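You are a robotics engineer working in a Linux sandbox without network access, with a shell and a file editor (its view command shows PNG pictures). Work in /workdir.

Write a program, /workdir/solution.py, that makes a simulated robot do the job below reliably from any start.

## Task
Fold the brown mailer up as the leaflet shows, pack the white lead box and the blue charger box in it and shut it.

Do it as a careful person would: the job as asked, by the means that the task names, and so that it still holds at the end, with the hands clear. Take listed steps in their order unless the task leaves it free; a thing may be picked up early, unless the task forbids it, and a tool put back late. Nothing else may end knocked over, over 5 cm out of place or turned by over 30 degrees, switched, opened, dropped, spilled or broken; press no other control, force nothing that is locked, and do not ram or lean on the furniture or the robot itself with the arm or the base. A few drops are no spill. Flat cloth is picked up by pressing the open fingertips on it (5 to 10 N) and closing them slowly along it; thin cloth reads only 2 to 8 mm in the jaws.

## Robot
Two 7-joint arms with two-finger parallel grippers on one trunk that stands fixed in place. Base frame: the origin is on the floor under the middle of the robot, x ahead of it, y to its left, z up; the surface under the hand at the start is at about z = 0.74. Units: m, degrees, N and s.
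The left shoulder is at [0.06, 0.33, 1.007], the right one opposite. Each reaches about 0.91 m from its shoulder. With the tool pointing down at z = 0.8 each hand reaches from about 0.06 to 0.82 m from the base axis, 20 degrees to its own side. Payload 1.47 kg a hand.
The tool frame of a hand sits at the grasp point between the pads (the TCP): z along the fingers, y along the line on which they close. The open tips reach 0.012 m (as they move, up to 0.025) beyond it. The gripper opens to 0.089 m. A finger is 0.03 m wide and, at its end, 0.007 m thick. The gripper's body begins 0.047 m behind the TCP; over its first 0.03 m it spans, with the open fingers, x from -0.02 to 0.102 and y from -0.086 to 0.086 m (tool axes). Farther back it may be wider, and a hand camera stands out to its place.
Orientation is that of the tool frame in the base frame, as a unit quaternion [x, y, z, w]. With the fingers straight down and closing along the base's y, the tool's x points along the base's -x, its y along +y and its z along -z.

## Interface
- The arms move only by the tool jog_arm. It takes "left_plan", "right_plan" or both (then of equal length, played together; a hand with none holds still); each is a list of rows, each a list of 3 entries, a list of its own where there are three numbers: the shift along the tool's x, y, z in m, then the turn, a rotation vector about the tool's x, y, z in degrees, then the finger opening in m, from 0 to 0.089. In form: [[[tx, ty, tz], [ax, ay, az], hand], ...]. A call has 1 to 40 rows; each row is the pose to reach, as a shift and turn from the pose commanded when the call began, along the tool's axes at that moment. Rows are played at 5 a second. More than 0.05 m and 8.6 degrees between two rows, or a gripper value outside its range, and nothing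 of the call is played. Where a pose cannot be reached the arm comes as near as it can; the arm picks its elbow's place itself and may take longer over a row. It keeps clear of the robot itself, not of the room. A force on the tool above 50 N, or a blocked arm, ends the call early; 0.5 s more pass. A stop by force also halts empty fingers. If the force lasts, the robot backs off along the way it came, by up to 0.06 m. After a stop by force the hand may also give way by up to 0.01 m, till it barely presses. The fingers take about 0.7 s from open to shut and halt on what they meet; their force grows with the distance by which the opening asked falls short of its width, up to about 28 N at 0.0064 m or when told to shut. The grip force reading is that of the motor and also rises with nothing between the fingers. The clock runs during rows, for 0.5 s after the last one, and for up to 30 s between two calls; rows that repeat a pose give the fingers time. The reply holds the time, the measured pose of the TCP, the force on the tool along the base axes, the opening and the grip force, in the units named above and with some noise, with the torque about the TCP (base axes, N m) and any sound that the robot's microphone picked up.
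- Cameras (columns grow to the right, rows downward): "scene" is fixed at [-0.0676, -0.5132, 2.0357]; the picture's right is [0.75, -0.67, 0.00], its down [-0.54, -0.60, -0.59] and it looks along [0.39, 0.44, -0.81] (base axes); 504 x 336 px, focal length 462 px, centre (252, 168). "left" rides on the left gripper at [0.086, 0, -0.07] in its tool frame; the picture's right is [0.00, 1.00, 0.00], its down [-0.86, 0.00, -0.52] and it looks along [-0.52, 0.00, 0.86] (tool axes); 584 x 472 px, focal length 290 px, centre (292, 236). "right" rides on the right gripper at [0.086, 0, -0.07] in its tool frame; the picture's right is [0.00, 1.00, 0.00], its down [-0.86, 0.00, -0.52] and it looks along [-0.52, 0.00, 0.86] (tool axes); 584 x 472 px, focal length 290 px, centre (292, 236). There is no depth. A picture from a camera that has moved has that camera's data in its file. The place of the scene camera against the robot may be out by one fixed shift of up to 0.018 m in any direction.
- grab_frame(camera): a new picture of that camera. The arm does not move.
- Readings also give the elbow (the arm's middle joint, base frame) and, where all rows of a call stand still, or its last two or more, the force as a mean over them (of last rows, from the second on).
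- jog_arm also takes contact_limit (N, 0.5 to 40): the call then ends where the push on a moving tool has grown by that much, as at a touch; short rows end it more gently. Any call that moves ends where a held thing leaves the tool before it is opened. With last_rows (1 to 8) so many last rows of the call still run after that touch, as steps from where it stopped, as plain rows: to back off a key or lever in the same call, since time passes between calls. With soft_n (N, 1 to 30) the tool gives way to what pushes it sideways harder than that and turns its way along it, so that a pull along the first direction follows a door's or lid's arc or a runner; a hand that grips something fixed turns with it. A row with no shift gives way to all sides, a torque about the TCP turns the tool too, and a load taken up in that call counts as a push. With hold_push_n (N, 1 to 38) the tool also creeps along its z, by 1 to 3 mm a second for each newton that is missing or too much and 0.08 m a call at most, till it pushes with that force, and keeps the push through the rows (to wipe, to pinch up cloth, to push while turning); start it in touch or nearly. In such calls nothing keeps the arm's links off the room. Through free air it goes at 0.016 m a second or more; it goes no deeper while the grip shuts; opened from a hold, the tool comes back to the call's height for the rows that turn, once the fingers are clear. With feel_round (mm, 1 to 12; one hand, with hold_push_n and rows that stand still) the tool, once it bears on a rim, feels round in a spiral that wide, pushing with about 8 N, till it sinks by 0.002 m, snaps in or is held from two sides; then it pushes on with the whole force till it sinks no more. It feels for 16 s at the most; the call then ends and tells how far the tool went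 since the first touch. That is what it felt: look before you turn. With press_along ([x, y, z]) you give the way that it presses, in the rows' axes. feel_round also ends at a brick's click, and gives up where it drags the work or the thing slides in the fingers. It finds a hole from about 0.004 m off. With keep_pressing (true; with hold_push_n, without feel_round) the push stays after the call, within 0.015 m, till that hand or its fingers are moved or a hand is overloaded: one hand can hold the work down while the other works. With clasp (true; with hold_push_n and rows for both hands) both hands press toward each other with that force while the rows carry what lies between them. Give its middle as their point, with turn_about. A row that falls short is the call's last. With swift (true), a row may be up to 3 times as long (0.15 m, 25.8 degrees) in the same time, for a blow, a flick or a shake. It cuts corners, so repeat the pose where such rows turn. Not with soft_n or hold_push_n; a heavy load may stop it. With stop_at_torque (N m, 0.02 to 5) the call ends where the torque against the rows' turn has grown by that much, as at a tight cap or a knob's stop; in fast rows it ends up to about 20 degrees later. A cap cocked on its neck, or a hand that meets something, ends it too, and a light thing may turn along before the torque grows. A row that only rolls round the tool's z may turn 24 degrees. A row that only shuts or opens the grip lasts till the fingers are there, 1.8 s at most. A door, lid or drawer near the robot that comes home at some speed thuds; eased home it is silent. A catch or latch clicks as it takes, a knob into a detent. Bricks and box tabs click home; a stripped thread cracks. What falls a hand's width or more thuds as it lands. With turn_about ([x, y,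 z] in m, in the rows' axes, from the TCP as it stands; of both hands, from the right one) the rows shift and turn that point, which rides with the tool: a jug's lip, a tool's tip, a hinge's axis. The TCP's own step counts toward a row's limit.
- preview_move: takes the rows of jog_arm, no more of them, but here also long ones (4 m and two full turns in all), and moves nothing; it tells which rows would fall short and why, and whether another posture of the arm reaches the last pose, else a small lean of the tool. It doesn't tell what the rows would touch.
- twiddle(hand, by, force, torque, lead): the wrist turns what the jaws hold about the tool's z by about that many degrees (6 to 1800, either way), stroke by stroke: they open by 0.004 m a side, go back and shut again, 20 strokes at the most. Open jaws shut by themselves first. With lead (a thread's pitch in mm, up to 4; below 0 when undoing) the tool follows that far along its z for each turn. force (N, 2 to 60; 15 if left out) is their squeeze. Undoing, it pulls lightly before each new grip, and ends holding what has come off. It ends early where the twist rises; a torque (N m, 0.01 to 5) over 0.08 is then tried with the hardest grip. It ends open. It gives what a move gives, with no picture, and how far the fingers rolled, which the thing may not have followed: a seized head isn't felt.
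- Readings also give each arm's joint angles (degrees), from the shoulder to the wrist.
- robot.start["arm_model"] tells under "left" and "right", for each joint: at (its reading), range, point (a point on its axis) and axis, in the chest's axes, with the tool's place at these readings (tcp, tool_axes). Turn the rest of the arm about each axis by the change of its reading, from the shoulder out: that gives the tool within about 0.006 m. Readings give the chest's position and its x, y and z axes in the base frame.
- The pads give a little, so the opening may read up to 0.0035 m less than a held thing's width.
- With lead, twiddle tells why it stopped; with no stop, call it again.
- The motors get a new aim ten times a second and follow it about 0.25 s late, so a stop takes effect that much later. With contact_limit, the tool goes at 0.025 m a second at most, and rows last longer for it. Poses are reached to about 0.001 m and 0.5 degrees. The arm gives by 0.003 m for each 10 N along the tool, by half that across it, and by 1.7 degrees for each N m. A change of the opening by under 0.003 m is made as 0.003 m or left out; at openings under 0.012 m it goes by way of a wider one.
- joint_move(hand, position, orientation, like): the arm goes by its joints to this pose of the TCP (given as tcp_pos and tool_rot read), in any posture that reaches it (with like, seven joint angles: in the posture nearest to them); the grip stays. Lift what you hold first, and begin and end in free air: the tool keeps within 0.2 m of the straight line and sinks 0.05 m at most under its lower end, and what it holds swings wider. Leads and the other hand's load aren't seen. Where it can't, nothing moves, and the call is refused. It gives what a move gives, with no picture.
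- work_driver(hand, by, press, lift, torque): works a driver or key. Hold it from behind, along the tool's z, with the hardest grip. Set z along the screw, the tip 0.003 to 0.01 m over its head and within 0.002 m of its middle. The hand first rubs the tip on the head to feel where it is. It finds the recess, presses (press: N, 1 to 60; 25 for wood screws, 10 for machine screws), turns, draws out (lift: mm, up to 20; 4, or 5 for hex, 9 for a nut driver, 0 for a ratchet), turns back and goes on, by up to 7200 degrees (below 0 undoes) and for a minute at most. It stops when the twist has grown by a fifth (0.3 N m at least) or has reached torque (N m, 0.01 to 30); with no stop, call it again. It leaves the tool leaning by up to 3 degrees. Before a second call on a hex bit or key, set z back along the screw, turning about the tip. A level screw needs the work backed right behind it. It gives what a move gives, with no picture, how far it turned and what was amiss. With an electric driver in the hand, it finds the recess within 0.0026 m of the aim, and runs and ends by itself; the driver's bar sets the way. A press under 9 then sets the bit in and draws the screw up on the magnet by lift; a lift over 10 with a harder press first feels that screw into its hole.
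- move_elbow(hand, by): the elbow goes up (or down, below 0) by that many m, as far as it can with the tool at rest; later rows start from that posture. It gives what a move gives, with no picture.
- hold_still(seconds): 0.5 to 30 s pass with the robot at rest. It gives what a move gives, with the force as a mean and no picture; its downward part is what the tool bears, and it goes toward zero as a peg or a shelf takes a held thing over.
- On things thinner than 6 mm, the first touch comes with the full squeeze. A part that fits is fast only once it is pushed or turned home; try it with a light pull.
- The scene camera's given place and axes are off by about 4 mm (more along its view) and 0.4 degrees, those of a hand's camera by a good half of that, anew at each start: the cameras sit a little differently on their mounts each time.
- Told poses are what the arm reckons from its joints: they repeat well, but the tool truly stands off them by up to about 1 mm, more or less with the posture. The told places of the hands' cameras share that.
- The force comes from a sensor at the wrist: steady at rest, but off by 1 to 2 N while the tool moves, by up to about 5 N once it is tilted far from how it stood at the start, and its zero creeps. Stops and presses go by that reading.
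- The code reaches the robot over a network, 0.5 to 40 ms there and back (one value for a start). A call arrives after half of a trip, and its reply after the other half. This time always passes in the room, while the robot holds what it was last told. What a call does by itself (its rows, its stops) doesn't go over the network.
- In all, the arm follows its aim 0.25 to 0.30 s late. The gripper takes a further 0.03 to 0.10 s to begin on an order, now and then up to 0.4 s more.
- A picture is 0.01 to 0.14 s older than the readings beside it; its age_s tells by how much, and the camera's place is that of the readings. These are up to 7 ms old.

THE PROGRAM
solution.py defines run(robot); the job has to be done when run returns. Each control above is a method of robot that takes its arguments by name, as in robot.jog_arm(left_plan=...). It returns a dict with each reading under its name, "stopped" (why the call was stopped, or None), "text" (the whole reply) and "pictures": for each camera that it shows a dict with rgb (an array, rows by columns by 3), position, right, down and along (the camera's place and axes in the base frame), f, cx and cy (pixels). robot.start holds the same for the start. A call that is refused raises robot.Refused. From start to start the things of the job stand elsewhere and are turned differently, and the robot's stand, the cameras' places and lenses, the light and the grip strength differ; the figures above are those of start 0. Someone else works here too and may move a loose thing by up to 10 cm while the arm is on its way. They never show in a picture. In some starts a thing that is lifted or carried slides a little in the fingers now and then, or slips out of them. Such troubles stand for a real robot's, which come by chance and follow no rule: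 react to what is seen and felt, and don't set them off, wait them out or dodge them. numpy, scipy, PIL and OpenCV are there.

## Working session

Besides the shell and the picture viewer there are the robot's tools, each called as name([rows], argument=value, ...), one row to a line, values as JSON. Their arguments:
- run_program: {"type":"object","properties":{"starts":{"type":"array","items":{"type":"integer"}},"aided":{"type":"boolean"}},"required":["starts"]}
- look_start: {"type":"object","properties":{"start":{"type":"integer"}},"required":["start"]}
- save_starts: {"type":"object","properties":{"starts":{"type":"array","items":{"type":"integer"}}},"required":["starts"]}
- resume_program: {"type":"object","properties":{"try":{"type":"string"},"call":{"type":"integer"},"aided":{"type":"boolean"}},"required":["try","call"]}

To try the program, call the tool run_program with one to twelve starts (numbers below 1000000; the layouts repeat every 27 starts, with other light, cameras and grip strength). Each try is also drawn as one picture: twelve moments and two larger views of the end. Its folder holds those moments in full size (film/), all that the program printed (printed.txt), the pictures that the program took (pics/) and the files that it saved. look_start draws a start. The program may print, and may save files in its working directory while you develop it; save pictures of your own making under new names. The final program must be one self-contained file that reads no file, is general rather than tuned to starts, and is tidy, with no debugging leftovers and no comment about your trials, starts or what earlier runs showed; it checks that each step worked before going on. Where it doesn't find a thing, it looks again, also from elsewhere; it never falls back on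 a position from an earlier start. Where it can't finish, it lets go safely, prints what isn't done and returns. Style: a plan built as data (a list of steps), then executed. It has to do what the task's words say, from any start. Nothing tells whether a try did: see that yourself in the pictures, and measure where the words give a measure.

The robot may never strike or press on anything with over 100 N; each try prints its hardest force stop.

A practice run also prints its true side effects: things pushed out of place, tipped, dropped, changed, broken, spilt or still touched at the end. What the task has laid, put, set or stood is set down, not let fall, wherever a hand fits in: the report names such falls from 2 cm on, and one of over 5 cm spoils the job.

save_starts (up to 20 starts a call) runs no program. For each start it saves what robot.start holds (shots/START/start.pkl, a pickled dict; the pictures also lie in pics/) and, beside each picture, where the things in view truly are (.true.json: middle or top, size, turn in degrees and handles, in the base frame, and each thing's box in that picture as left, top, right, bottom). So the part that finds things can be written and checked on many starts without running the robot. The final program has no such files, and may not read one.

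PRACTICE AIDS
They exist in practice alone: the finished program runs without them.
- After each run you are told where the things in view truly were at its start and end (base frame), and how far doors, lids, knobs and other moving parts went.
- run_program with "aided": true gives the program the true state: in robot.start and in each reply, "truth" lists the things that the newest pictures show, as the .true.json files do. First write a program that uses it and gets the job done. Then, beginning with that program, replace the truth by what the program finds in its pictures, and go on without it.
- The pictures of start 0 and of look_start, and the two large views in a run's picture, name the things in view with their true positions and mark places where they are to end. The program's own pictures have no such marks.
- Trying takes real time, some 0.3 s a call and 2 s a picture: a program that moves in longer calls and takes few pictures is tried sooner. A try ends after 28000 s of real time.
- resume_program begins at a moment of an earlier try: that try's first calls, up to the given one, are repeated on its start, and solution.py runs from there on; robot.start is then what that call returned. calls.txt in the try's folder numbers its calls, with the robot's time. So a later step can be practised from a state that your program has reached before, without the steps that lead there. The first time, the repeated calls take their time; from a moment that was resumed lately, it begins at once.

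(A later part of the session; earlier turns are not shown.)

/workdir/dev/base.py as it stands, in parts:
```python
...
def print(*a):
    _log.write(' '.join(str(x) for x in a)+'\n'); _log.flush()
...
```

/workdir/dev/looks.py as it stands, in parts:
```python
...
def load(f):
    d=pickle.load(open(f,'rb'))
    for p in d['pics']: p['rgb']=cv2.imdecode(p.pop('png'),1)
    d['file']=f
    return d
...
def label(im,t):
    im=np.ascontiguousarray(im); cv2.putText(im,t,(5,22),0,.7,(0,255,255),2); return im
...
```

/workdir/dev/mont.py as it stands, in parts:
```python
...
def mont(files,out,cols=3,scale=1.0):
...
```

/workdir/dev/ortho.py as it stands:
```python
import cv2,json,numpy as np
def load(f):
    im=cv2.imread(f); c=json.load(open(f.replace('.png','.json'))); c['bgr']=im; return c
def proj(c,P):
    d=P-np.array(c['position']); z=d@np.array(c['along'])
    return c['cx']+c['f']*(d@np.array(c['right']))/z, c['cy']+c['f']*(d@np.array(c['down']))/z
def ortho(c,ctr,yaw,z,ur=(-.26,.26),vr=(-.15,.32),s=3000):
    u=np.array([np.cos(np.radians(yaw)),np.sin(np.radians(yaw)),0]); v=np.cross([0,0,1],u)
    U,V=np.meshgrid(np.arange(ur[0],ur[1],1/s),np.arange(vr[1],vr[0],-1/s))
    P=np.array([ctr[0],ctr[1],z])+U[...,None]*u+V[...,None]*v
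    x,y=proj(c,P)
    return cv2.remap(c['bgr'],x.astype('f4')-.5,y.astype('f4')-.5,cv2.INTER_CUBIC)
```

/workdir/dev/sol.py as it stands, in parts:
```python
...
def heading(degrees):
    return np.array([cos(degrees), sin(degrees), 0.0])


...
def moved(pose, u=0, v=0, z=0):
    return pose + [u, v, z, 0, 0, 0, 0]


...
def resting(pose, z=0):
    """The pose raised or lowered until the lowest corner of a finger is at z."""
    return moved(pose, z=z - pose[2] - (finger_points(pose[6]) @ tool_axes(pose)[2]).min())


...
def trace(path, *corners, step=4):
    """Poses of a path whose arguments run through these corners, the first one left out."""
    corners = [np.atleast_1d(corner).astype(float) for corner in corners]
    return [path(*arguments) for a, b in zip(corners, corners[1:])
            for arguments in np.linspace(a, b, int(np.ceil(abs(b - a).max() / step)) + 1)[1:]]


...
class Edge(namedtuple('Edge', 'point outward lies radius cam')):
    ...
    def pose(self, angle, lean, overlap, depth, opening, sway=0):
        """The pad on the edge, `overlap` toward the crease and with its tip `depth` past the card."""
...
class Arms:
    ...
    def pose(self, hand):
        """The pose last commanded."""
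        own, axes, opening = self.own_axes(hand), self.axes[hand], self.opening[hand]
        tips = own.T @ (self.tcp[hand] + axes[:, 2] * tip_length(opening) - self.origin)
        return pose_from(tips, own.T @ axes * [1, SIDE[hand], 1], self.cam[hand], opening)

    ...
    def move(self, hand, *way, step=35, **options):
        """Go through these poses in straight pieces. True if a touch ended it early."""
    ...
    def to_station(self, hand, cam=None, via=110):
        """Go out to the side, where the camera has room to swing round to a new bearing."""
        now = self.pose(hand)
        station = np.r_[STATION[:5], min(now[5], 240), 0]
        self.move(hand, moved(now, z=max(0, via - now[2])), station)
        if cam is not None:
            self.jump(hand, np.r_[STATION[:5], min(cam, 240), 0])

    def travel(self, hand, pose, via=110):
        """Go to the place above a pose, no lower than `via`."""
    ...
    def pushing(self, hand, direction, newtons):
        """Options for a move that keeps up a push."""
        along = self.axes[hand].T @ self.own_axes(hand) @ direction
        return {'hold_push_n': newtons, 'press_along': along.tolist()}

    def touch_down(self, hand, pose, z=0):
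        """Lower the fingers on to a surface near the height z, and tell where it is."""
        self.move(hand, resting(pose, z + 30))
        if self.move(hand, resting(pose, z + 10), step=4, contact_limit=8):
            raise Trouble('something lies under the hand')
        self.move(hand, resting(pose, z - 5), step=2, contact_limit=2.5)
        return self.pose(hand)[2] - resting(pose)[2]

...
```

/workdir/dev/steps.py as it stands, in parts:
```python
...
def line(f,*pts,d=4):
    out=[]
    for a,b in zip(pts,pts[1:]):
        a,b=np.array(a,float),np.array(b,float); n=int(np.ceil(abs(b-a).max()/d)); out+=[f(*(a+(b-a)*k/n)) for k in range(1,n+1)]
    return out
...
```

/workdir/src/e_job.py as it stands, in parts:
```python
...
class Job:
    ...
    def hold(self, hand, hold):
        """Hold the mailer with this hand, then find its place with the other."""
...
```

run_program(starts=[1,7], aided=true)

```text
start 1: the program ran to its end; ended at 260 s after 147 calls; force stops 0; side effects: none; picture: runs/066_start1/film.png
truly, at the start (base frame, m): brown mailer middle [0.419, -0.012, 0.741], turned -123.0 degrees; white lead box middle [0.473, 0.291, 0.749], turned 29.0 degrees; brown mailer inside top [0.423, -0.014, 0.743], turned -123.0 degrees; blue charger box middle [0.47, -0.399, 0.751], turned -48.0 degrees; brown mailer right back ear middle [0.428, -0.163, 0.741], turned to 0.0 degrees (shut 90.0, open 0.0); brown mailer right lid wing middle [0.51, -0.205, 0.741], turned to 0.0 degrees (shut 90.0, open 0.0); brown mailer right outer wall middle [0.347, -0.121, 0.741], turned to -0.0 degrees (shut 90.0, open 0.0); brown mailer right wall top middle [0.327, -0.151, 0.741], turned to 0.0 degrees (shut 90.0, open 0.0);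 brown mailer right inner wall middle [0.308, -0.181, 0.741], turned to 0.0 degrees (shut 90.0, open 0.0); brown mailer left front ear middle [0.411, 0.139, 0.741], turned to -0.0 degrees (shut 90.0, open 0.0); brown mailer back wall middle [0.496, -0.063, 0.741], turned to -0.0 degrees (shut 90.0, open 0.0); brown mailer front wall middle [0.343, 0.038, 0.741], turned to 0.0 degrees (shut 90.0, open 0.0); brown mailer lid middle [0.571, -0.112, 0.741], turned to -0.0 degrees (shut 90.0, open 0.0); brown mailer left outer wall middle [0.491, 0.097, 0.741], turned to -0.0 degrees (shut 90.0, open 0.0); brown mailer left wall top middle [0.511, 0.127, 0.741], turned to 0.0 degrees (shut 90.0, open 0.0); brown mailer right front ear middle [0.277, -0.064, 0.741], turned to -0.0 degrees (shut 90.0, open 0.0)
truly, at the end (base frame, m): brown mailer middle [0.398, -0.001, 0.741], turned -93.0 degrees; white lead box middle [0.451, 0.345, 0.749], turned 0.0 degrees; brown mailer inside top [0.402, -0.001, 0.743], turned -93.0 degrees; blue charger box middle [0.47, -0.399, 0.751], turned -48.0 degrees; brown mailer right inner wall middle [0.389, -0.203, 0.742], turned to -0.0 degrees (shut 90.0, open 0.0); brown mailer left inner wall middle [0.407, 0.201, 0.742], turned to -0.0 degrees (shut 90.0, open 0.0); brown mailer right wall top middle [0.391, -0.168, 0.742], turned to 0.0 degrees (shut 90.0, open 0.0); brown mailer left wall top middle [0.406, 0.166, 0.742], turned to 0.0 degrees (shut 90.0, open 0.0); brown mailer right front ear middle [0.327, -0.119, 0.772], turned to 0.0 degrees (shut 90.0, open 0.0); brown mailer left front ear middle [0.338, 0.123, 0.772], turned to 0.0 degrees (shut 90.0, open 0.0); brown mailer right outer wall middle [0.393, -0.132, 0.742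], turned to 0.0 degrees (shut 90.0, open 0.0); brown mailer left outer wall middle [0.404, 0.13, 0.742], turned to 0.0 degrees (shut 90.0, open 0.0); brown mailer right back ear middle [0.483, -0.126, 0.742], turned to 0.0 degrees (shut 90.0, open 0.0); brown mailer right lid wing middle [0.575, -0.12, 0.742], turned to 0.0 degrees (shut 90.0, open 0.0); brown mailer left lid wing middle [0.585, 0.102, 0.742], turned to 0.0 degrees (shut 90.0, open 0.0); blue t-shirt middle [0.606, 0.503, 0.784], its own corners (two of the hem, then the upper outer ends) [[0.513, 0.495, 0.743], [0.617, 0.521, 0.742], [0.526, 0.378, 0.752], [0.538, 0.562, 0.741]], the middle of its top edge [0.716, 0.472, 0.744], 12% lying open
truly, parts that move: brown mailer right back ear turns from 90 (shut) to 0 (open) degrees: 0 at the start, 0 to 0 on the way, 0 at the end; brown mailer right lid wing turns from 90 (shut) to 0 (open) degrees: 0 at the start, 0 to 0 on the way, 0 at the end; brown mailer right outer wall turns from 90 (shut) to 0 (open) degrees: -0 at the start, -0 to -0 on the way, 0 at the end; brown mailer right wall top turns from 90 (shut) to 0 (open) degrees: 0 at the start, 0 to 0 on the way, 0 at the end; brown mailer right inner wall turns from 90 (shut) to 0 (open) degrees: 0 at the start, 0 to 0 on the way, -0 at the end; brown mailer left front ear turns from 90 (shut) to 0 (open) degrees: -0 at the start, -0 to -0 on the way, 0 at the end; brown mailer back wall turns from 90 (shut) to 0 (open) degrees: -0 at the start, -0 to -0 on the way, 0 at the end; brown mailer front wall turns from 90 (shut) to 0 (open) degrees: 0 at the start, 0 to 133 on the way, 76.8 at the end
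Could not raise the front wall: the front crease stands at 1 degrees
The mailer is packed and shut.

start 7: the program ran to its end; ended at 397 s after 226 calls; force stops 0; side effects: none; picture: runs/066_start7/film.png
truly, at the start (base frame, m): brown mailer middle [0.422, -0.045, 0.741], turned -159.0 degrees; white lead box middle [0.507, 0.277, 0.749], turned -49.0 degrees; brown mailer inside top [0.424, -0.048, 0.743], turned -159.0 degrees; blue charger box middle [0.501, -0.43, 0.751], turned -142.0 degrees; brown mailer left front ear middle [0.504, 0.083, 0.741], turned to -0.0 degrees (shut 90.0, open 0.0); brown mailer front wall middle [0.39, 0.041, 0.741], turned to 0.0 degrees (shut 90.0, open 0.0); brown mailer left outer wall middle [0.545, 0.002, 0.741], turned to -0.0 degrees (shut 90.0, open 0.0); brown mailer left wall top middle [0.578, 0.014, 0.741], turned to 0.0 degrees (shut 90.0, open 0.0); brown mailer left inner wall middle [0.611, 0.027, 0.741], turned to 0.0 degrees (shut 90.0, open 0.0); brown mailer right front ear middle [0.277, -0.003, 0.741], turned to -0.0 degrees (shut 90.0, open 0.0); brown mailer right lid wing middle [0.383, -0.254, 0.741], turned to 0.0 degrees (shut 90.0, open 0.0); brown mailer left back ear middle [0.567, -0.086, 0.741], turned to 0.0 degrees (shut 90.0, open 0.0); brown mailer right back ear middle [0.341, -0.172, 0.741], turned to 0.0 degrees (shut 90.0, open 0.0); brown mailer back wall middle [0.455, -0.13, 0.741], turned to -0.0 degrees (shut 90.0, open 0.0); brown mailer lid middle [0.486, -0.214, 0.741], turned to -0.0 degrees (shut 90.0, open 0.0); brown mailer right outer wall middle [0.3, -0.091, 0.741], turned to -0.0 degrees (shut 90.0, open 0.0)
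truly, at the end (base frame, m): brown mailer middle [0.396, 0.0, 0.741], turned -92.0 degrees; white lead box middle [0.449, 0.345, 0.749], turned -180.0 degrees; brown mailer inside top [0.4, 0.0, 0.743], turned -92.0 degrees; blue charger box middle [0.501, -0.43, 0.751], turned -142.0 degrees; brown mailer left inner wall middle [0.404, 0.202, 0.742], turned to -0.0 degrees (shut 90.0, open 0.0); brown mailer right inner wall middle [0.388, -0.202, 0.742], turned to -0.0 degrees (shut 90.0, open 0.0); brown mailer left wall top middle [0.403, 0.167, 0.742], turned to 0.1 degrees (shut 90.0, open 0.0); brown mailer right wall top middle [0.389, -0.166, 0.742], turned to 0.0 degrees (shut 90.0, open 0.0); brown mailer left outer wall middle [0.401, 0.131, 0.741], turned to -0.0 degrees (shut 90.0, open 0.0); brown mailer right outer wall middle [0.391, -0.131, 0.741], turned to -0.0 degrees (shut 90.0, open 0.0); brown mailer left front ear middle [0.311, 0.125, 0.742], turned to 0.0 degrees (shut 90.0, open 0.0); brown mailer right front ear middle [0.301, -0.117, 0.742], turned to 0.0 degrees (shut 90.0, open 0.0); brown mailer right back ear middle [0.481, -0.125, 0.742], turned to 0.0 degrees (shut 90.0, open 0.0); brown mailer left lid wing middle [0.582, 0.104, 0.742], turned to 0.0 degrees (shut 90.0, open 0.0); brown mailer right lid wing middle [0.573, -0.118, 0.742], turned to 0.1 degrees (shut 90.0, open 0.0); brown mailer front wall middle [0.305, 0.004, 0.742], turned to 0.0 degrees (shut 90.0, open 0.0)
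truly, parts that move: brown mailer left front ear turns from 90 (shut) to 0 (open) degrees: -0 at the start, -0 to 0.1 on the way, 0 at the end; brown mailer front wall turns from 90 (shut) to 0 (open) degrees: 0 at the start, 0 to 0.1 on the way, 0 at the end; brown mailer left outer wall turns from 90 (shut) to 0 (open) degrees: -0 at the start, -0 to -0 on the way, -0 at the end; brown mailer left wall top turns from 90 (shut) to 0 (open) degrees: 0 at the start, 0 to 0.1 on the way, 0.1 at the end; brown mailer left inner wall turns from 90 (shut) to 0 (open) degrees: 0 at the start, 0 to 0 on the way, -0 at the end; brown mailer right front ear turns from 90 (shut) to 0 (open) degrees: -0 at the start, -0 to -0 on the way, 0 at the end; brown mailer right lid wing turns from 90 (shut) to 0 (open) degrees: 0 at the start, 0 to 0.1 on the way, 0.1 at the end; brown mailer left back ear turns from 90 (shut) to 0 (open) degrees: 0 at the start, 0 to 0 on the way, 0 at the end
Could not lay the blank square: the blank does not slide into place
Could not raise the front wall: the front crease stands at -5 degrees
Could not raise the front wall: the front crease stands at -5 degrees
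Could not raise the front wall: the front crease stands at -5 degrees
Not done: raise the front wall
```

```bash
cd /workdir; cut -c1-200 runs/066_start1/log.txt
```

```text
== step 0 find the mailer and the boxes from call 0
1 t2 join  l[280.2  60.1 300.1] F[-0.  0. -0.] o89 j[8, -1, -83] AT[ 419.  -12. -123.    0.] blue[ 470. -399.  -48.   11.    0.] whit[473. 291.  29.   9.   0.]  
4 t5 join  r[280.4  59.7 299.7] F[ 0. -0.  0.] o89 j[8, -2, -83]  
7 t8 join  l[100.2  60.6 299.8] F[ 0. -0. -0.] o89 j[42, -21, -75]  
10 t13 join  l[200.2  60.1 300. ] F[-0. -0. -0.] o89 j[18, 0, 107]  
13 t16 join  r[100.1  59.9 300.2] F[ 0. -0.  0.] o89 j[42, -20, -75]  
16 t21 join  r[199.6  59.5 299.8] F[0. 0. 0.] o89 j[18, -1, 108]  
   >1 find True sh0.80 err[ 1.5 -0.1 -0.3] 
   >2 calibrate True sh0.83 err[ 2.  -0.1 -0.1] {'left': [-0.18, -0.18, 3.27, 0.16, 0.03, -0.22], 'right': [0.03, -0.45, 2.46, 0.09, 0.08, -0.19]}
   >3 find_box True white sc86 [473.4 290.3  29. ] err[ 0.4 -0.7  0. ]
   >4 find_box True blue  sc43 [ 471.5 -398.4  132. ] err[1.5 0.6 0. ]
## 0 find the mailer and the boxes @0 t22 [ 419.  -12. -123.] 
== step 1 make room on the right from call 18
## 1 make room on the right @18 t22 [ 419.  -12. -123.] 
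== step 2 make room on the left from call 18
19 t40   l[289.3  -0.6 169.5] F[ 0.  0. -0.] o0/22N j[13, -6, 99]  
20 t42 join  l[290.    0.2 169.9] F[-0. -0. -0.] o0/23N j[6, 0, 36]  
21 t44   l[290.1  74.1  90.5] F[-0.  0.  0.] o70 j[6, 0, 35]  
22 t45   l[290.2  72.6  89.2] F[-0. -0.  0.] o70 j[6, 0, 34]  
23 t45   l[290.3  73.8  88.3] F[-0.  0. -0.] o70 j[6, 0, 34]  
   >5 find_box True white sc100 [473.4 290.3  29. ] err[ 0.4 -0.7  0. ]
26 t48   l[290.3  72.9  43.9] F[ 0. -0. -0.] o70 j[6, 0, 35]  
27 t49   l[290.9  73.8  44.3] F[ 0.  0. -0.] o70 j[6, 0, 35]  
   >6 find_box True white sc87 [474.  290.7  29. ] err[ 1.  -0.3  0. ]
30 t51   l[290.4  74.3  33.8] F[0. 0. 0.] o70 j[5, 0, 34]  
31 t53   l[290.7  73.8   8.8] F[-0. -0. -0.] o70 j[6, 0, 34]  
32 t54   l[290.4  73.2   8.9] F[ 0.  0. -1.] o44/8N j[6, 0, 34] whit[473. 290.  29.  12.   0.]  
33 t55   l[290.6  72.6  23.9] F[ 0.  0. -1.] o44/8N j[6, 0, 34] whit[473. 290.  29.  27.   0.]  
34 t57   l[344.8  50.3  25.1] F[-0. -0. -1.] o44/8N j[-1, -1, -1] whit[450. 345.   0.  28.   0.]  
35 t60   l[344.8  51.    6.6] F[ 0.  0. -1.] o44/9N j[-1, -1, -1] whit[451. 345.   0.  10.   0.] STOP 
36 t61   l[344.9  50.9   6.5] F[ 0.  0. -0.] o70 j[-1, -1, -1]  
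37 t62   l[344.6  50.3  36. ] F[ 0.  0. -0.] o70 j[-1, -1, -1]  
38 t63   l[345.1  49.7 106.6] F[ 0. -0.  0.] o70 j[-1, -1, -1]  
39 t64   l[344.9  50.2 106.6] F[ 0.  0. -0.] o70 j[-1, -1, -1]  
   >7 find_box True white sc97 [451.4 344.3   1. ] err[ 0.4 -0.7  1. ]
42 t67   l[291.2  -0.6 169.9] F[ 0. -0. -0.] o0/21N j[3, 4, 6]  
## 2 make room on the left @18 t67 [ 419.  -12. -123.] 
== step 3 lay the blank square from call 42
43 t68   l[289.2   0.9 169.7] F[ 0. -0. -0.] o0/21N j[3, 5, 8]  
44 t70 join  l[289.9   0.  169.7] F[ 0.  0. -0.] o0/22N j[2, 6, 81]  
45 t73   l[109.9   0.   59.5] F[-0. -0. -0.] o0/21N j[15, 16, 108]  
46 t74   l[110.1   0.3  12.7] F[ 0. -0.  0.] o0/21N j[16, 15, 110]  
47 t76   r[110.7  -0.1  59.9] F[0. 1. 0.] o0/21N j[23, 10, 139]  
48 t77   r[109.2  -0.3  12.4] F[0. 1. 0.] o0/21N j[23, 10, 141]  
49 t79   l[110.5  -0.3   3. ] F[ 0. -1.  4.] o0/22N j[17, 14, 111] r[109.9   0.7   4. ] F[ 3. -2.  8.] o0/22N j[23, 9, 141]  
50 t82   l[108.3   3.7   2.8] F[0. 4. 8.] o0/22N j[24, 11, 146] r[111.    0.7   3.9] F[ 2. -3.  7.] o0/22N j[18, 12, 109] AT[ 409.   -6. -108.    0.]  
51 t83   l[112.   -4.2  46.1] F[ 1. -0.  0.] o0/21N j[24, 12, 143] r[110.1   0.1  48. ] F[0. 0. 0.] o0/21N j[18, 13, 107]  
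52 t85   l[290.1   1.  170.4] F[ 0. -0. -0.] o0/21N j[11, -4, 115]  
53 t87   r[190.1 -50.1 244.9] F[1. 0. 0.] o0/22N j[10, 4, 117]  
   >8 follow True sh0.87 err[2.  0.3 0.2] 
56 t91   l[109.2   1.1  59.7] F[ 0. -0. -0.] o0/21N j[23, 8, 114]  
57 t92   l[110.2   0.1  12.1] F[-0.  0.  0.] o0/21N j[24, 8, 115]  
58 t94   r[108.9   0.1  60.1] F[0. 0. 0.] o0/21N j[10, 22, 132]  
59 t95   r[110.7  -0.5  12. ] F[0. 0. 0.] o0/22N j[11, 21, 136]  
60 t97   l[110.1  -0.3   2.9] F[ 1. -2.  5.] o0/22N j[24, 7, 116] r[110.9   1.1   3.9] F[ 3. -2.  8.] o0/22N j[12, 20, 138]  
61 t99   l[109.3   4.    2.9] F[1. 4. 8.] o0/22N j[28, 6, 135] r[110.5   0.3   4.2] F[ 1. -2.  6.] o0/22N j[9, 22, 121] AT[401.  -2. -99.   0.]  
62 t100   l[110.9  -4.1  45.5] F[ 0.  0. -0.] o0/21N j[28, 7, 134] r[110.    0.6  47.7] F[ 0.  0. -0.] o0/21N j[8, 24, 117]  
63 t102   l[290.5   1.  169.4] F[ 0.  0. -0.] o0/21N j[15, -8, 108]  
64 t104   r[189.3 -50.5 245.5] F[ 1.  0. -0.] o0/21N j[4, 9, 114]  
   >9 follow True sh0.87 err[ 1.8  0.2 -0.1] 
67 t108   l[110.9   1.   59.7] F[ 0. -0. -0.] o0/21N j[26, 6, 119]  
68 t110   l[108.6  -0.9  11.9] F[0. 0. 0.] o0/21N j[27, 6, 120]  
69 t113   r[111.   -0.4  59.7] F[0. 0. 0.] o0/22N j[3, 30, 128]  
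70 t115   r[109.2   0.   11.7] F[0. 0. 0.] o0/21N j[4, 28, 134]  
71 t116   l[110.    0.1   2.8] F[ 1. -1.  3.] o0/22N j[26, 6, 120] r[110.3   0.1   4. ] F[ 3. -3.  9.] o0/22N j[5, 27, 135]  
72 t118   l[109.    3.8   2.8] F[-1.  2.  6.] o0/22N j[28, 5, 129] r[109.9  -0.8   3.8] F[ 1. -3.  6.] o0/22N j[4, 27, 128] AT[399.  -2. -94.   0.]  
73 t119   l[111.8  -3.5  45.6] F[ 0. -0.  0.] o0/21N j[28, 5, 127] r[110.3   0.9  47.8] F[0. 1. 0.] o0/21N j[2, 30, 122]  
74 t121   l[289.8  -0.6 170.5] F[ 0. -0.  0.] o0/21N j[16, -8, 104]  
75 t123   r[189.6 -50.  245.4] F[ 0.  0. -0.] o0/22N j[0, 12, 112]  
   >10 follow True sh0.88 err[1.8 0.1 0.2] 
78 t127   l[108.8   0.8  59.7] F[ 0.  0. -0.] o0/21N j[26, 7, 122]  
79 t128   l[110.7   0.4  12.5] F[ 0. -0.  0.] o0/21N j[26, 6, 122]  
80 t130   r[109.9   0.4  60.1] F[0. 0. 0.] o0/21N j[-1, 34, 126]  
81 t130   r[110.1   0.1  11. ] F[0. 0. 0.] o0/22N j[0, 31, 133]  
82 t132   l[109.9  -0.6   2.8] F[ 1. -2.  5.] o0/22N j[26, 6, 122] r[110.3  -0.    3.7] F[ 2. -1.  6.] o0/22N j[1, 30, 135]  
83 t133   l[109.1   3.    2.9] F[1. 3. 6.] o0/22N j[27, 6, 127] r[109.7  -1.5   4. ] F[ 1. -3.  7.] o0/22N j[1, 30, 131]  
84 t134   l[111.2  -4.   46.3] F[0. 0. 0.] o0/21N j[27, 6, 126] r[110.6   0.5  47.7] F[0. 0. 0.] o0/21N j[-2, 34, 124]  
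85 t136   l[289.3   2.3 170.7] F[0. 0. 0.] o0/21N j[15, -8, 101]  
86 t139   r[189.  -50.6 245.1] F[0. 0. 0.] o0/21N j[-2, 14, 110]  
   >11 follow True sh0.87 err[2.2 0.5 0.4] 
## 3 lay the blank square @42 t140 [398.  -1. -93.] 
== step 4 raise the front wall from call 88
89 t142   r[290.6   0.7 169.7] F[0. 1. 0.] o0/21N j[-12, 17, 109]  
90 t143   l[290.    0.3 169.4] F[-0. -0. -0.] o0/21N j[15, -8, 101]  
91 t146 join  l[289.9   0.2 170.1] F[0. 0. 0.] o0/21N j[8, -1, -56]  
92 t149   l[  0.3  35.5 108.9] F[ 0. -0.  0.] o0/21N j[22, 10, -55]  
93 t150   l[-0.1 35.  37. ] F[-0.  0.  0.] o0/21N j[21, 11, -62]  
94 t152   l[ 0.3 35.  16.4] F[ 0. -0.  0.] o0/22N j[21, 12, -64]  
95 t154   l[-0.3 35.2  8.9] F[ 0. -0.  0.] o0/21N j[21, 12, -64] STOP 
96 t156   l[-0.4 35.5  7.3] F[-3.  1. 30.] o0/22N j[20, 13, -67]  
97 t158   l[-0.4 35.5  7.3] F[-1.  1. 30.] o0/21N j[20, 13, -67]  
98 t160   |lF[-1.  1. 30.] r[189.8 -49.  245.7] F[0. 0. 0.] o0/22N j[-3, 15, 113]  
   >12 follow True sh0.84 err[2.3 0.5 0.4] 
101 t164   |lF[-1.  1. 30.] r[  38.7 -115.2   60.1] F[1. 0. 0.] o36 j[-9, 67, 138]  
102 t164   |lF[-0.  1. 30.] r[  40.7 -113.8   33.4] F[0. 0. 0.] o36 j[-22, 79, 146]  
103 t167   |lF[-1.  1. 30.] r[  39.2 -115.6   13.1] F[0. 0. 0.] o36 j[-50, 108, 146]  
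104 t169   |lF[-1.  1. 29.] r[  40.  -114.6    3.5] F[ 1. -0.  1.] o36 j[-57, 116, 141] STOP 
105 t170   |lF[-1.  1. 30.] r[  39.6 -114.3    3.5] F[ 2. -2.  5.] o37 j[-57, 116, 141]  
106 t171   |lF[-1.  1. 29.] r[  39.6 -106.5    3.6] F[ 1. -7.  6.] o38/4N j[-60, 118, 138]  
107 t174   |lF[-1.  1. 29.] r[  39.5 -106.3    3.5] F[ 2. -8.  7.] o38/4N j[-61, 118, 137]  
108 t177   |lF[-0.  1. 30.] r[ 40.5 -78.6  47. ] F[ 1. -0.  0.] o36 j[-27, 82, 148]  
109 t182   |lF[-1.  2. 29.] r[40.1 -6.9 43.6] F[ 0. -0.  0.] o36 j[-2, 39, 98]  
110 t188 hold  |lF[-0.  1. 29.]  
111 t190   |lF[-0.  2. 31.] r[ 39.5 -64.4  99.1] F[0. 0. 0.] o50 j[5, 46, 119]  
112 t193   |lF[-0.  2. 31.] r[289.    0.2 168.8] F[ 0.  0. -0.] o0/23N j[-12, 17, 91]  
113 t194 join  |lF[-1.  2. 31.] r[288.8  -0.6 169.6] F[0. 0. 0.] o0/23N j[6, 1, 119]  
114 t196   |lF[-0.  2. 31.] r[191.1 -48.6 245.5] F[ 1. -0.  0.] o0/23N j[13, 3, 122]  
   >13 follow True sh0.84 err[2.1 0.8 0.6] front=1/2
## 4 raise the front wall @88 t197 [398.  -1. -93.] 
## !! Could not raise the front wall: the front crease stands at 1 degrees
117 t199   |lF[-0.  2. 31.] r[191.4 -49.4 245.2] F[0. 0. 0.] o14 j[13, 2, 121]  
118 t200   |lF[-0.  2. 31.] r[191.3 -49.4 245.2] F[ 0.  0. -0.] o14 j[13, 2, 121]  
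119 t202   |lF[-0.  2. 31.] r[289.6   0.4 171.3] F[0. 0. 0.] o0/22N j[5, 2, 119]  
120 t204   l[ -1.7  37.2 103.3] F[ 0. -0. -0.] o0/21N j[20, 11, -56]  
121 t207   l[289.5  -0.3 171.2] F[ 0. -0.  0.] o0/21N j[7, 0, -56]  
== step 4 raise the front wall from call 121
122 t210   l[  0.5  32.7 109. ] F[-0. -0.  0.] o0/22N j[20, 11, -55]  
123 t211   l[-0.8 35.6 36.8] F[-0. -1. -0.] o0/20N j[20, 12, -61]  
124 t213   l[ 0.5 35.1 16. ] F[ 0. -0.  0.] o0/21N j[20, 13, -64]  
125 t215   l[-0.5 34.8  8.6] F[-0. -1.  1.] o0/21N j[20, 13, -64] STOP 
126 t217   l[-0.3 34.8  7.1] F[-3. -1. 31.] o0/21N j[19, 14, -66]  
127 t219   l[-0.3 34.7  7.1] F[-2.  3. 30.] o0/21N j[19, 14, -66]  
128 t221   |lF[-2.  2. 30.] r[190.9 -49.5 244.5] F[0. 0. 0.] o0/23N j[13, 2, 121]  
   >14 follow True sh0.83 err[2.1 0.8 0.6] 
131 t225   |lF[-2.  3. 29.] r[  39.7 -114.7   59.6] F[0. 0. 0.] o36 j[14, 42, 150]  
132 t225   |lF[-1.  2. 31.] r[  39.8 -113.4   32.7] F[ 0. -0.  0.] o36 j[11, 44, 157]  
133 t227   |lF[-2.  2. 30.] r[  40.6 -114.5   13.4] F[0. 0. 0.] o36 j[11, 42, 165]  
134 t229   |lF[-2.  2. 30.] r[  40.3 -114.1    4. ] F[0. 0. 0.] o36 j[11, 40, 169] STOP 
135 t230   |lF[-1.  2. 30.] r[  40.4 -114.1    4. ] F[3. 0. 4.] o36 j[12, 40, 169]  
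136 t232   |lF[-2.  2. 29.] r[  39.2 -106.3    3.5] F[ 1. -5.  7.] o37/3N j[11, 40, 168]  
137 t234   |lF[-2.  3. 29.] r[  38.9 -105.5    3.5] F[ 1. -8.  8.] o38/4N j[11, 40, 167]  
138 t237   |lF[-2.  3. 29.] r[ 39.7 -92.1  45. ] F[-3. -3. -3.] o36 j[12, 42, 168] front=40  
139 t242   |lF[-2.  3. 29.] r[39.9 -7.3 44.6] F[ 1. -3.  1.] o36 j[23, 15, 94] front=133  
140 t248 hold  |lF[-2.  3. 29.] |rF[ 1. -3.  1.]  
141 t250   |lF[-2.  3. 29.] r[ 40.  -63.7  99.8] F[0. 0. 0.] o50 j[25, 24, 129] front=77  
142 t252   |lF[-2.  2. 29.] r[189.3 -50.1 245.7] F[ 0. -0.  0.] o0/21N j[16, 0, 123]  
   >15 follow True sh0.93 err[2.6 0.9 0.7] front=77/77
## 4 raise the front wall @121 t253 [398.  -1. -93.] front=77
145 t256   l[ -1.7  36.4 103.1] F[ 0. -0.  0.] o0/21N j[20, 12, -55]  
146 t259   l[289.7   0.1 170.1] F[-0.  0.  0.] o0/21N j[6, 1, -56]  
147 t260   r[290.8   0.5 170.2] F[0. 0. 0.] o0/21N j[7, 0, 119]  
## !! The mailer is packed and shut.
```

```bash
cd /workdir && grep -v "^[0-9]* t[0-9]*   [lr]\[\(1[01][0-9]\|2[89][0-9]\|1[89][0-9]\)\.[0-9 ]* [^r]*$" runs/066_start7/log.txt | cut -c1-170 | awk '/== step 0/,/== step 3/' | grep '>\|##'; grep -n 'AT\|>' runs/066_start7/log.txt | awk -F'AT' '{print (NF>1)?"AT"$2:$0}' | cut -c1-80 | sed -n 9,36p | tr '\n' ';'; echo; awk '/== step 4/{n++} n==1||n==2' runs/066_start7/log.txt | cut -c1-150 | grep -v ' l\[' ; python3 -c "
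import json
for s in range(14):
    names=set()
    for c in ('scene','left','right'):
        for t in json.load(open(f'shots/{s}/pics/000_{c}.true.json'))['things']:
            if 'mailer' not in t['name'] and 'box' not in t['name']: names.add((t['name'],tuple(t.get('centre',()))))
    print(s,names)
"
```

```text
   >1 find True sh0.64 err[-3.3 -1.3 -0.5] 
   >2 calibrate True sh0.89 err[ 1.  -0.3 -0.3] {'left': [1.61, -1.87, 3.63, -0.16, -0.2, 0.12], 'right': [2.84, -1.63, -1.06, -0.05, 0.43, -0.15]}
   >3 find_box True white sc95 [507.8 276.4 131. ] err[ 0.8 -0.6  0. ]
   >4 find_box True blue  sc37 [ 500.8 -429.2   38. ] err[-0.2  0.8  0. ]
## 0 find the mailer and the boxes @0 t22 [ 422.  -45. -159.] 
## 1 make room on the right @18 t22 [ 422.  -45. -159.] 
   >5 find_box True white sc77 [506.9 277.4 131. ] err[-0.1  0.4  0. ]
   >6 find_box True white sc57 [506.4 277.9 131. ] err[-0.6  0.9  0. ]
   >7 find_box True white sc97 [450. 345.   0.] err[1. 0. 0.]
## 2 make room on the left @18 t67 [ 422.  -45. -159.] 
AT[ 419.  -30. -146.    0.]  ;48:   >8 follow True sh0.88 err[-0.1 -1.  -0.2] ;AT[ 409.  -16. -124.    0.]  ;58:   >9 follow True sh0.88 err[ 0.1 -0.3  0.2] ;AT[ 391.   -7. -106.    0.]  ;70:   >10 follow True sh0.87 err[-0.1 -0.6 -0.5] ;AT[391.  -4. -99.   0.]  ;AT[389.  -3. -99.   0.]  ;80:   >11 follow True sh0.86 err[ 0.9 -0.7  0.4] ;AT[392.  -2. -96.   0.]  ;90:   >12 follow True sh0.87 err[ 0.7 -1.4  0.3] ;AT[394.  -1. -94.   0.]  ;100:   >13 follow True sh0.87 err[ 1.  -0.6 -0.2] ;112:   >14 follow True sh0.87 err[ 0.4 -1.2 -0.3] ;AT[396.   0. -93.   0.]  ;122:   >15 follow True sh0.87 err[ 0.6 -0.7 -0.5] ;143:   >16 follow True sh0.87 err[ 0.6 -0.4 -0.5] ;156:   >17 follow True sh0.83 err[ 0.6 -0.6 -0.5] front=-5/0;172:   >18 follow True sh0.84 err[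 0.8 -0.8 -0.5] ;185:   >19 follow True sh0.93 err[ 0.3 -0.6 -0.4] front=-5/0;201:   >20 follow True sh0.90 err[ 0.7 -0.5 -0.4] ;214:   >21 follow True sh0.83 err[ 0.7 -0.5 -0.4] front=-5/0;
== step 4 raise the front wall from call 140
149 t245   |lF[-0.  2. 30.] r[189.9 -50.7 244.9] F[-0. -0.  0.] o0/17N j[8, 6, 119]  
   >16 follow True sh0.87 err[ 0.6 -0.4 -0.5] 
152 t249   |lF[-1.  2. 30.] r[  38.9 -114.2   60.1] F[-0.  0.  0.] o36 j[6, 51, 146]  
153 t250   |lF[-0.  1. 31.] r[  40.6 -114.2   32.8] F[-0. -1.  0.] o36 j[1, 55, 156]  
154 t251   |lF[-0.  1. 31.] r[  40.3 -113.6   13.3] F[-0. -0.  0.] o36 j[0, 53, 167]  
155 t253   |lF[-0.  1. 31.] r[  39.1 -114.1    3.2] F[ 0. -0.  1.] o36 j[2, 50, 173] STOP 
156 t254   |lF[-0.  2. 30.] r[  39.4 -113.9    3.4] F[-1. -1.  4.] o36 j[2, 50, 173]  
157 t256   |lF[-0.  2. 30.] r[  40.3 -105.2    3.1] F[-0. -5.  6.] o38/3N j[1, 49, 172]  
158 t258   |lF[-0.  2. 30.] r[  40.2 -105.     3.1] F[ 0. -8.  8.] o38/4N j[1, 50, 171]  
159 t261   |lF[-0.  2. 30.] r[ 41.7 -70.1  47.2] F[-0. -1.  0.] o36 j[0, 52, 165]  
160 t267   |lF[-0.  1. 30.] r[39.6 -7.3 43.7] F[-0. -0.  0.] o36 j[16, 22, 96]  
161 t272 hold  |lF[-0.  1. 30.]  
162 t275   |lF[-0.  1. 30.] r[ 39.4 -63.7  98. ] F[-0. -1.  0.] o50 j[19, 32, 125]  
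163 t277   |lF[ 0.  1. 30.] r[189.7 -51.3 245.2] F[-0. -1.  0.] o0/15N j[11, 5, 121]  
   >17 follow True sh0.83 err[ 0.6 -0.6 -0.5] front=-5/0
## 4 raise the front wall @140 t278 [396.   0. -92.] 
## !! Could not raise the front wall: the front crease stands at -5 degrees
166 t280   |lF[-0.  1. 30.] r[189.1 -50.3 245.1] F[-0. -0.  0.] o14 j[11, 5, 121]  
167 t280   |lF[-0.  1. 30.] r[189.2 -50.3 245.1] F[-0. -0.  0.] o14 j[11, 5, 121]  
168 t282   |lF[-0.  1. 31.] r[289.9   0.  170. ] F[-1. -0.  0.] o0/14N j[1, 5, 117]  
== step 4 raise the front wall from call 170
177 t300   |lF[-0.  1. 30.] r[190.3 -51.2 244.9] F[-0. -0.  0.] o0/15N j[9, 6, 120]  
   >18 follow True sh0.84 err[ 0.8 -0.8 -0.5] 
180 t304   |lF[-1.  1. 31.] r[  39.4 -114.9   61. ] F[-0. -1.  0.] o36 j[8, 49, 146]  
181 t305   |lF[ 0.  1. 31.] r[  39.7 -114.    32.7] F[-0. -1.  0.] o36 j[3, 53, 155]  
182 t307   |lF[ 0.  1. 31.] r[  40.6 -114.9   12.7] F[ 0. -0.  0.] o36 j[2, 51, 167]  
183 t309   |lF[ 0.  1. 31.] r[  40.  -114.2    3.1] F[-0. -0.  0.] o36 j[3, 49, 172] STOP 
184 t310   |lF[-0.  1. 30.] r[  40.5 -113.7    3.2] F[ 1. -1.  3.] o36 j[3, 48, 172]  
185 t311   |lF[ 0.  1. 30.] r[  39.9 -105.5    2.8] F[ 2. -8.  9.] o37/4N j[3, 48, 170]  
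186 t314   |lF[-0.  1. 30.] r[  39.9 -105.4    2.7] F[ 3. -8. 10.] o38/4N j[3, 48, 170]  
187 t317   |lF[ 0.  1. 30.] r[ 40.7 -71.5  47.2] F[-0. -1.  0.] o36 j[2, 49, 166]  
188 t323   |lF[ 0.  1. 30.] r[40.2 -8.2 44.7] F[-0. -0.  0.] o36 j[20, 19, 94]  
189 t328 hold  |lF[ 0.  1. 30.]  
190 t330   |lF[ 0.  1. 30.] r[ 40.  -64.3  98.4] F[-0. -0.  0.] o50 j[22, 28, 127]  
191 t332   |lF[ 0.  1. 30.] r[189.3 -49.3 244.5] F[-0. -0. -0.] o0/16N j[13, 2, 122]  
   >19 follow True sh0.93 err[ 0.3 -0.6 -0.4] front=-5/0
## 4 raise the front wall @170 t333 [396.   0. -92.] 
## !! Could not raise the front wall: the front crease stands at -5 degrees
194 t336   |lF[ 0.  1. 31.] r[189.6 -49.4 245. ] F[-0. -0.  0.] o14 j[13, 3, 122]  
195 t336   |lF[ 0.  1. 31.] r[189.6 -49.4 245. ] F[-0. -0.  0.] o14 j[13, 3, 122]  
196 t338   |lF[-0.  1. 30.] r[289.8  -0.6 169. ] F[-1. -0.  0.] o0/14N j[4, 3, 118]  
0 set()
1 set()
2 set()
3 set()
4 set()
5 set()
6 set()
7 set()
8 set()
9 set()
10 set()
11 {('blue t-shirt', (0.607, 0.653, 0.784))}
12 set()
13 set()
```

```bash
cd /workdir && cat > dev/cfg.py <<'EOF'
RESUME='/workdir/runs/066_start7/st04.pkl'; FROM=4; UNTIL=5; TRIES=1; DUMP=False; PRINT=False
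TOL=0.4
def go(job,P,log):
    from sol import np,front_path,FRONT_EDGE,BASE_BEHIND_FRONT,heading,resting,moved,trace
    job.hold('left',BASE_BEHIND_FRONT); arms=job.arms; hand='right'; path=front_path; inward=-heading(270); start=path(0,-8)
    arms.to_station(hand,0); arms.travel(hand,start,60); floor=arms.touch_down(hand,start); log('floor',floor)
    for depth,step,N in ((1.2,3,8),(1.2,.4,8),(0,3,8),(0,.4,8),(-.7,.4,8),(1.2,.4,12),(0,.4,12),(0,3,12)):
        log('-- variant',depth,step,N)
        pressed=resting(path(0,2.5),floor-depth)
        arms.move(hand,resting(start,floor+5)); arms.move(hand,resting(start,floor-depth/2),step=2); arms.move(hand,pressed,step=2)
        arms.move(hand,*[pressed]*8,**arms.pushing(hand,inward,N))
        off=(arms.pose(hand)-path(0))[:3]
        arms.move(hand,*[moved(p,*off) for p in trace(path,0,6,step=step)],**arms.pushing(hand,inward,N))
        arms.move(hand,moved(arms.pose(hand),v=-12,z=2))
EOF
```

```text
(no output)
```

resume_program(try="066_start7", call=140, aided=true)

```text
start 7: the program ran to its end; ended at 332 s after 65 calls; force stops 0; side effects: mailer is still touched; picture: runs/067_start7/film.png
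truly, at the start (base frame, m): brown mailer middle [0.422, -0.045, 0.741], turned -159.0 degrees; white lead box middle [0.507, 0.277, 0.749], turned -49.0 degrees; brown mailer inside top [0.424, -0.048, 0.743], turned -159.0 degrees; blue charger box middle [0.501, -0.43, 0.751], turned -142.0 degrees; brown mailer left front ear middle [0.504, 0.083, 0.741], turned to -0.0 degrees (shut 90.0, open 0.0); brown mailer front wall middle [0.39, 0.041, 0.741], turned to 0.0 degrees (shut 90.0, open 0.0); brown mailer left outer wall middle [0.545, 0.002, 0.741], turned to -0.0 degrees (shut 90.0, open 0.0); brown mailer left wall top middle [0.578, 0.014, 0.741], turned to 0.0 degrees (shut 90.0, open 0.0); brown mailer left inner wall middle [0.611, 0.027, 0.741], turned to 0.0 degrees (shut 90.0, open 0.0); brown mailer right front ear middle [0.277, -0.003, 0.741], turned to -0.0 degrees (shut 90.0, open 0.0); brown mailer right lid wing middle [0.383, -0.254, 0.741], turned to 0.0 degrees (shut 90.0, open 0.0); brown mailer left back ear middle [0.567, -0.086, 0.741], turned to 0.0 degrees (shut 90.0, open 0.0); brown mailer right back ear middle [0.341, -0.172, 0.741], turned to 0.0 degrees (shut 90.0, open 0.0); brown mailer back wall middle [0.455, -0.13, 0.741], turned to -0.0 degrees (shut 90.0, open 0.0); brown mailer lid middle [0.486, -0.214, 0.741], turned to -0.0 degrees (shut 90.0, open 0.0); brown mailer right outer wall middle [0.3, -0.091, 0.741], turned to -0.0 degrees (shut 90.0, open 0.0)
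truly, at the end (base frame, m): brown mailer middle [0.397, 0.0, 0.741], turned -92.0 degrees; white lead box middle [0.449, 0.345, 0.749], turned -180.0 degrees; brown mailer inside top [0.401, 0.0, 0.743], turned -92.0 degrees; blue charger box middle [0.501, -0.43, 0.751], turned -142.0 degrees; brown mailer front wall middle [0.306, 0.003, 0.742], turned to 0.4 degrees (shut 90.0, open 0.0); brown mailer back wall middle [0.488, -0.003, 0.741], turned to 0.0 degrees (shut 90.0, open 0.0); brown mailer right front ear middle [0.303, -0.118, 0.742], turned to 0.0 degrees (shut 90.0, open 0.0); brown mailer left back ear middle [0.491, 0.119, 0.742], turned to 0.1 degrees (shut 90.0, open 0.0); brown mailer left outer wall middle [0.401, 0.131, 0.742], turned to 0.0 degrees (shut 90.0, open 0.0); brown mailer right back ear middle [0.483, -0.124, 0.742], turned to 0.0 degrees (shut 90.0, open 0.0); brown mailer lid middle [0.578, -0.006, 0.741], turned to -0.0 degrees (shut 90.0, open 0.0); brown mailer right outer wall middle [0.392, -0.131, 0.742], turned to 0.0 degrees (shut 90.0, open 0.0); brown mailer left wall top middle [0.402, 0.167, 0.742], turned to 0.1 degrees (shut 90.0, open 0.0); brown mailer left front ear middle [0.311, 0.125, 0.742], turned to 0.0 degrees (shut 90.0, open 0.0); brown mailer right wall top middle [0.391, -0.166, 0.742], turned to 0.1 degrees (shut 90.0, open 0.0); brown mailer left lid wing middle [0.582, 0.105, 0.742], turned to 0.0 degrees (shut 90.0, open 0.0)
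truly, parts that move: brown mailer left front ear turns from 90 (shut) to 0 (open) degrees: -0 at the start, -0 to 0.1 on the way, 0 at the end; brown mailer front wall turns from 90 (shut) to 0 (open) degrees: 0 at the start, 0 to 4.6 on the way, 0.4 at the end; brown mailer left outer wall turns from 90 (shut) to 0 (open) degrees: -0 at the start, -0 to -0 on the way, 0 at the end; brown mailer left wall top turns from 90 (shut) to 0 (open) degrees: 0 at the start, 0 to 0.1 on the way, 0.1 at the end; brown mailer left inner wall turns from 90 (shut) to 0 (open) degrees: 0 at the start, 0 to 0 on the way, 0 at the end; brown mailer right front ear turns from 90 (shut) to 0 (open) degrees: -0 at the start, -0 to -0 on the way, 0 at the end; brown mailer right lid wing turns from 90 (shut) to 0 (open) degrees: 0 at the start, 0 to 0.1 on the way, 0.1 at the end; brown mailer left back ear turns from 90 (shut) to 0 (open) degrees: 0 at the start, 0 to 0.1 on the way, 0.1 at the end
```

```bash
cd /workdir && dev/L | sed -n '/floor/,$p' | sed 's/|lF\[[^]]*\]//' | awk '/variant/{print; n=0; next} {n++; if(n>=3) print}' | cut -c1-130
```

```text
-- variant 1.2 3 8
160 t260    r[  40.  -106.2    2.8] F[ 3. -7. 12.] o38/4N j[12, 40, 166]  
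161 t263    r[  39.5 -105.3    2.9] F[ 2. -8.  9.] o38/4N j[12, 40, 166]  
162 t264    r[  39.6 -105.2    6.5] F[-2. -7. -1.] o37/3N j[12, 39, 169] front=3  
163 t264    r[  40.3 -112.9   10. ] F[-0. -0.  0.] o36 j[13, 40, 169] front=1  
-- variant 1.2 0.4 8
166 t268    r[  38.9 -105.6    3. ] F[ 0. -5.  6.] o37/2N j[13, 38, 169]  
167 t270    r[  38.9 -105.2    2.9] F[ 1. -8.  8.] o38/4N j[13, 38, 168]  
168 t274    r[  39.  -104.9    7. ] F[-2. -8. -1.] o38/4N j[13, 39, 168] front=4  
169 t275    r[  39.6 -113.1   11. ] F[-0. -0.  0.] o36 j[14, 40, 168] front=1  
-- variant 0 3 8
172 t278    r[  39.8 -105.7    3.5] F[ 0. -5.  3.] o37 j[13, 38, 168] front=0  
173 t280    r[  39.6 -105.2    2.9] F[ 0. -8.  4.] o38/4N j[13, 38, 168]  
174 t281    r[  39.7 -104.9    8.1] F[-1. -7. -0.] o37/4N j[13, 39, 166] front=5  
175 t282    r[  40.7 -113.    12. ] F[-0. -0.  0.] o36 j[13, 40, 166] front=0  
-- variant 0 0.4 8
178 t286    r[  39.7 -105.7    3. ] F[-1. -4.  2.] o36 j[13, 38, 168]  
179 t288    r[  39.5 -104.9    2.9] F[ 1. -9.  5.] o38/4N j[13, 38, 167]  
180 t292    r[  39.8 -104.8    7.6] F[-2. -7. -1.] o37/3N j[13, 38, 166] front=4  
181 t292    r[  40.  -112.1   11.9] F[-1. -1.  0.] o36 j[14, 40, 166] front=0  
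-- variant -0.7 0.4 8
184 t296    r[  39.9 -105.6    3. ] F[ 0. -5.  2.] o37/3N j[14, 38, 168]  
185 t298    r[  39.8 -105.1    2.9] F[ 1. -8.  2.] o38/5N j[14, 38, 167]  
186 t302    r[  40.  -104.8    8. ] F[-0. -8. -0.] o38/4N j[14, 38, 166] front=4  
187 t303    r[  39.4 -112.4   12.5] F[-0. -0.  0.] o36 j[14, 39, 166] front=0  
-- variant 1.2 0.4 12
190 t306    r[  39.5 -105.5    3.2] F[-0. -7.  6.] o37/4N j[14, 37, 168]  
191 t309    r[  39.6 -104.5    3.1] F[  2. -12.  11.] o39/6N j[14, 37, 167]  
192 t312    r[  40.2 -103.2    6.2] F[ -2. -12.  -0.] o38/6N j[14, 37, 167] front=3  
193 t314    r[  40.6 -109.2   11.1] F[-0. -0.  0.] o36 j[15, 38, 168] front=1  
-- variant 0 0.4 12
196 t317    r[  39.8 -104.3    3.3] F[ 1. -3.  0.] o37 j[15, 37, 168] front=0  
197 t319    r[  39.8 -102.7    2.9] F[  0. -12.   4.] o40/6N j[14, 37, 166]  
198 t323    r[  39.8 -102.5    8.3] F[ -1. -12.  -0.] o39/6N j[15, 37, 166] front=4  
199 t324    r[  40.  -108.2   12.2] F[-0. -0.  0.] o36 j[15, 38, 168] front=0  
-- variant 0 3 12
202 t328    r[  39.4 -104.6    3.4] F[ 0. -2.  0.] o37 j[15, 36, 168]  
203 t330    r[  39.2 -103.1    2.9] F[  1. -12.   4.] o38/6N j[15, 36, 166]  
204 t331    r[  39.4 -103.1    8.1] F[ -1. -12.   0.] o38/6N j[15, 36, 167] front=4  
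205 t332    r[  39.6 -108.3   12.5] F[-0. -0.  0.] o36 j[16, 37, 167] front=0  
```

```bash
cd /workdir && cat > /tmp/t.py <<'EOF'
import sys; sys.path.insert(0,'/workdir/dev')
from ortho import *; from looks import *
o=[]
for s in range(14):
    c=load_=None
    import ortho as O
    c=O.load(f'shots/{s}/pics/000_scene.png')
    im=O.ortho(c,(0,0),-90,.74,ur=(-.6,.6),vr=(.1,1.05),s=320).copy()
    for x in (300,450,750): cv2.line(im,(0,int((1050-x)*.32)),(384,int((1050-x)*.32)),(0,0,255),1)
    cv2.line(im,(192,0),(192,304),(0,0,255),1)
    o.append(label(im,str(s)))
mont(o,'/tmp/m.png',4,1)
EOF
python3 /tmp/t.py; grep -A28 '== step 4' runs/060_start0/log.txt | grep -o ' r\[.*' | cut -c1-90 | sed -n 5,20p
```

```text
 r[198.6  -0.9 240.3] F[ 0. -0.  0.] o0 j[24, -10, 101]  
 r[  40.5 -113.3   59.9] F[ 0. -0.  0.] o35 j[29, 23, 147]  
 r[  40.2 -114.7   32.7] F[ 0. -0.  0.] o35 j[28, 23, 152]  
 r[  39.3 -114.5   13.4] F[ 0. -0.  0.] o35 j[27, 22, 157]  
 r[  40.1 -113.6    0.6] F[0. 0. 0.] o36 j[28, 21, 160] STOP 
 r[  40.1 -115.     0.7] F[0. 0. 0.] o36 j[28, 21, 161]  
 r[  39.9 -106.4   -0.4] F[-0. -7.  4.] o37 j[27, 21, 159]  
 r[  39.9 -106.2   -0.5] F[ 1. -8.  4.] o37 j[27, 21, 159]  
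 r[  40.4 -106.4    1.5] F[-0. -2.  0.] o36 j[27, 21, 159] STOP ['stopped in row 3 (right 
 r[ 40.4 -93.5  41.9] F[ 1. -5. -0.] o36 j[28, 22, 162] front=38  
 r[39.5 -7.1 46.1] F[-0. -4.  1.] o36 j[29, 6, 90] front=132  
 r[ 40.  -62.9 100.2] F[-0. -0.  0.] o50 j[32, 12, 127] front=76  
```

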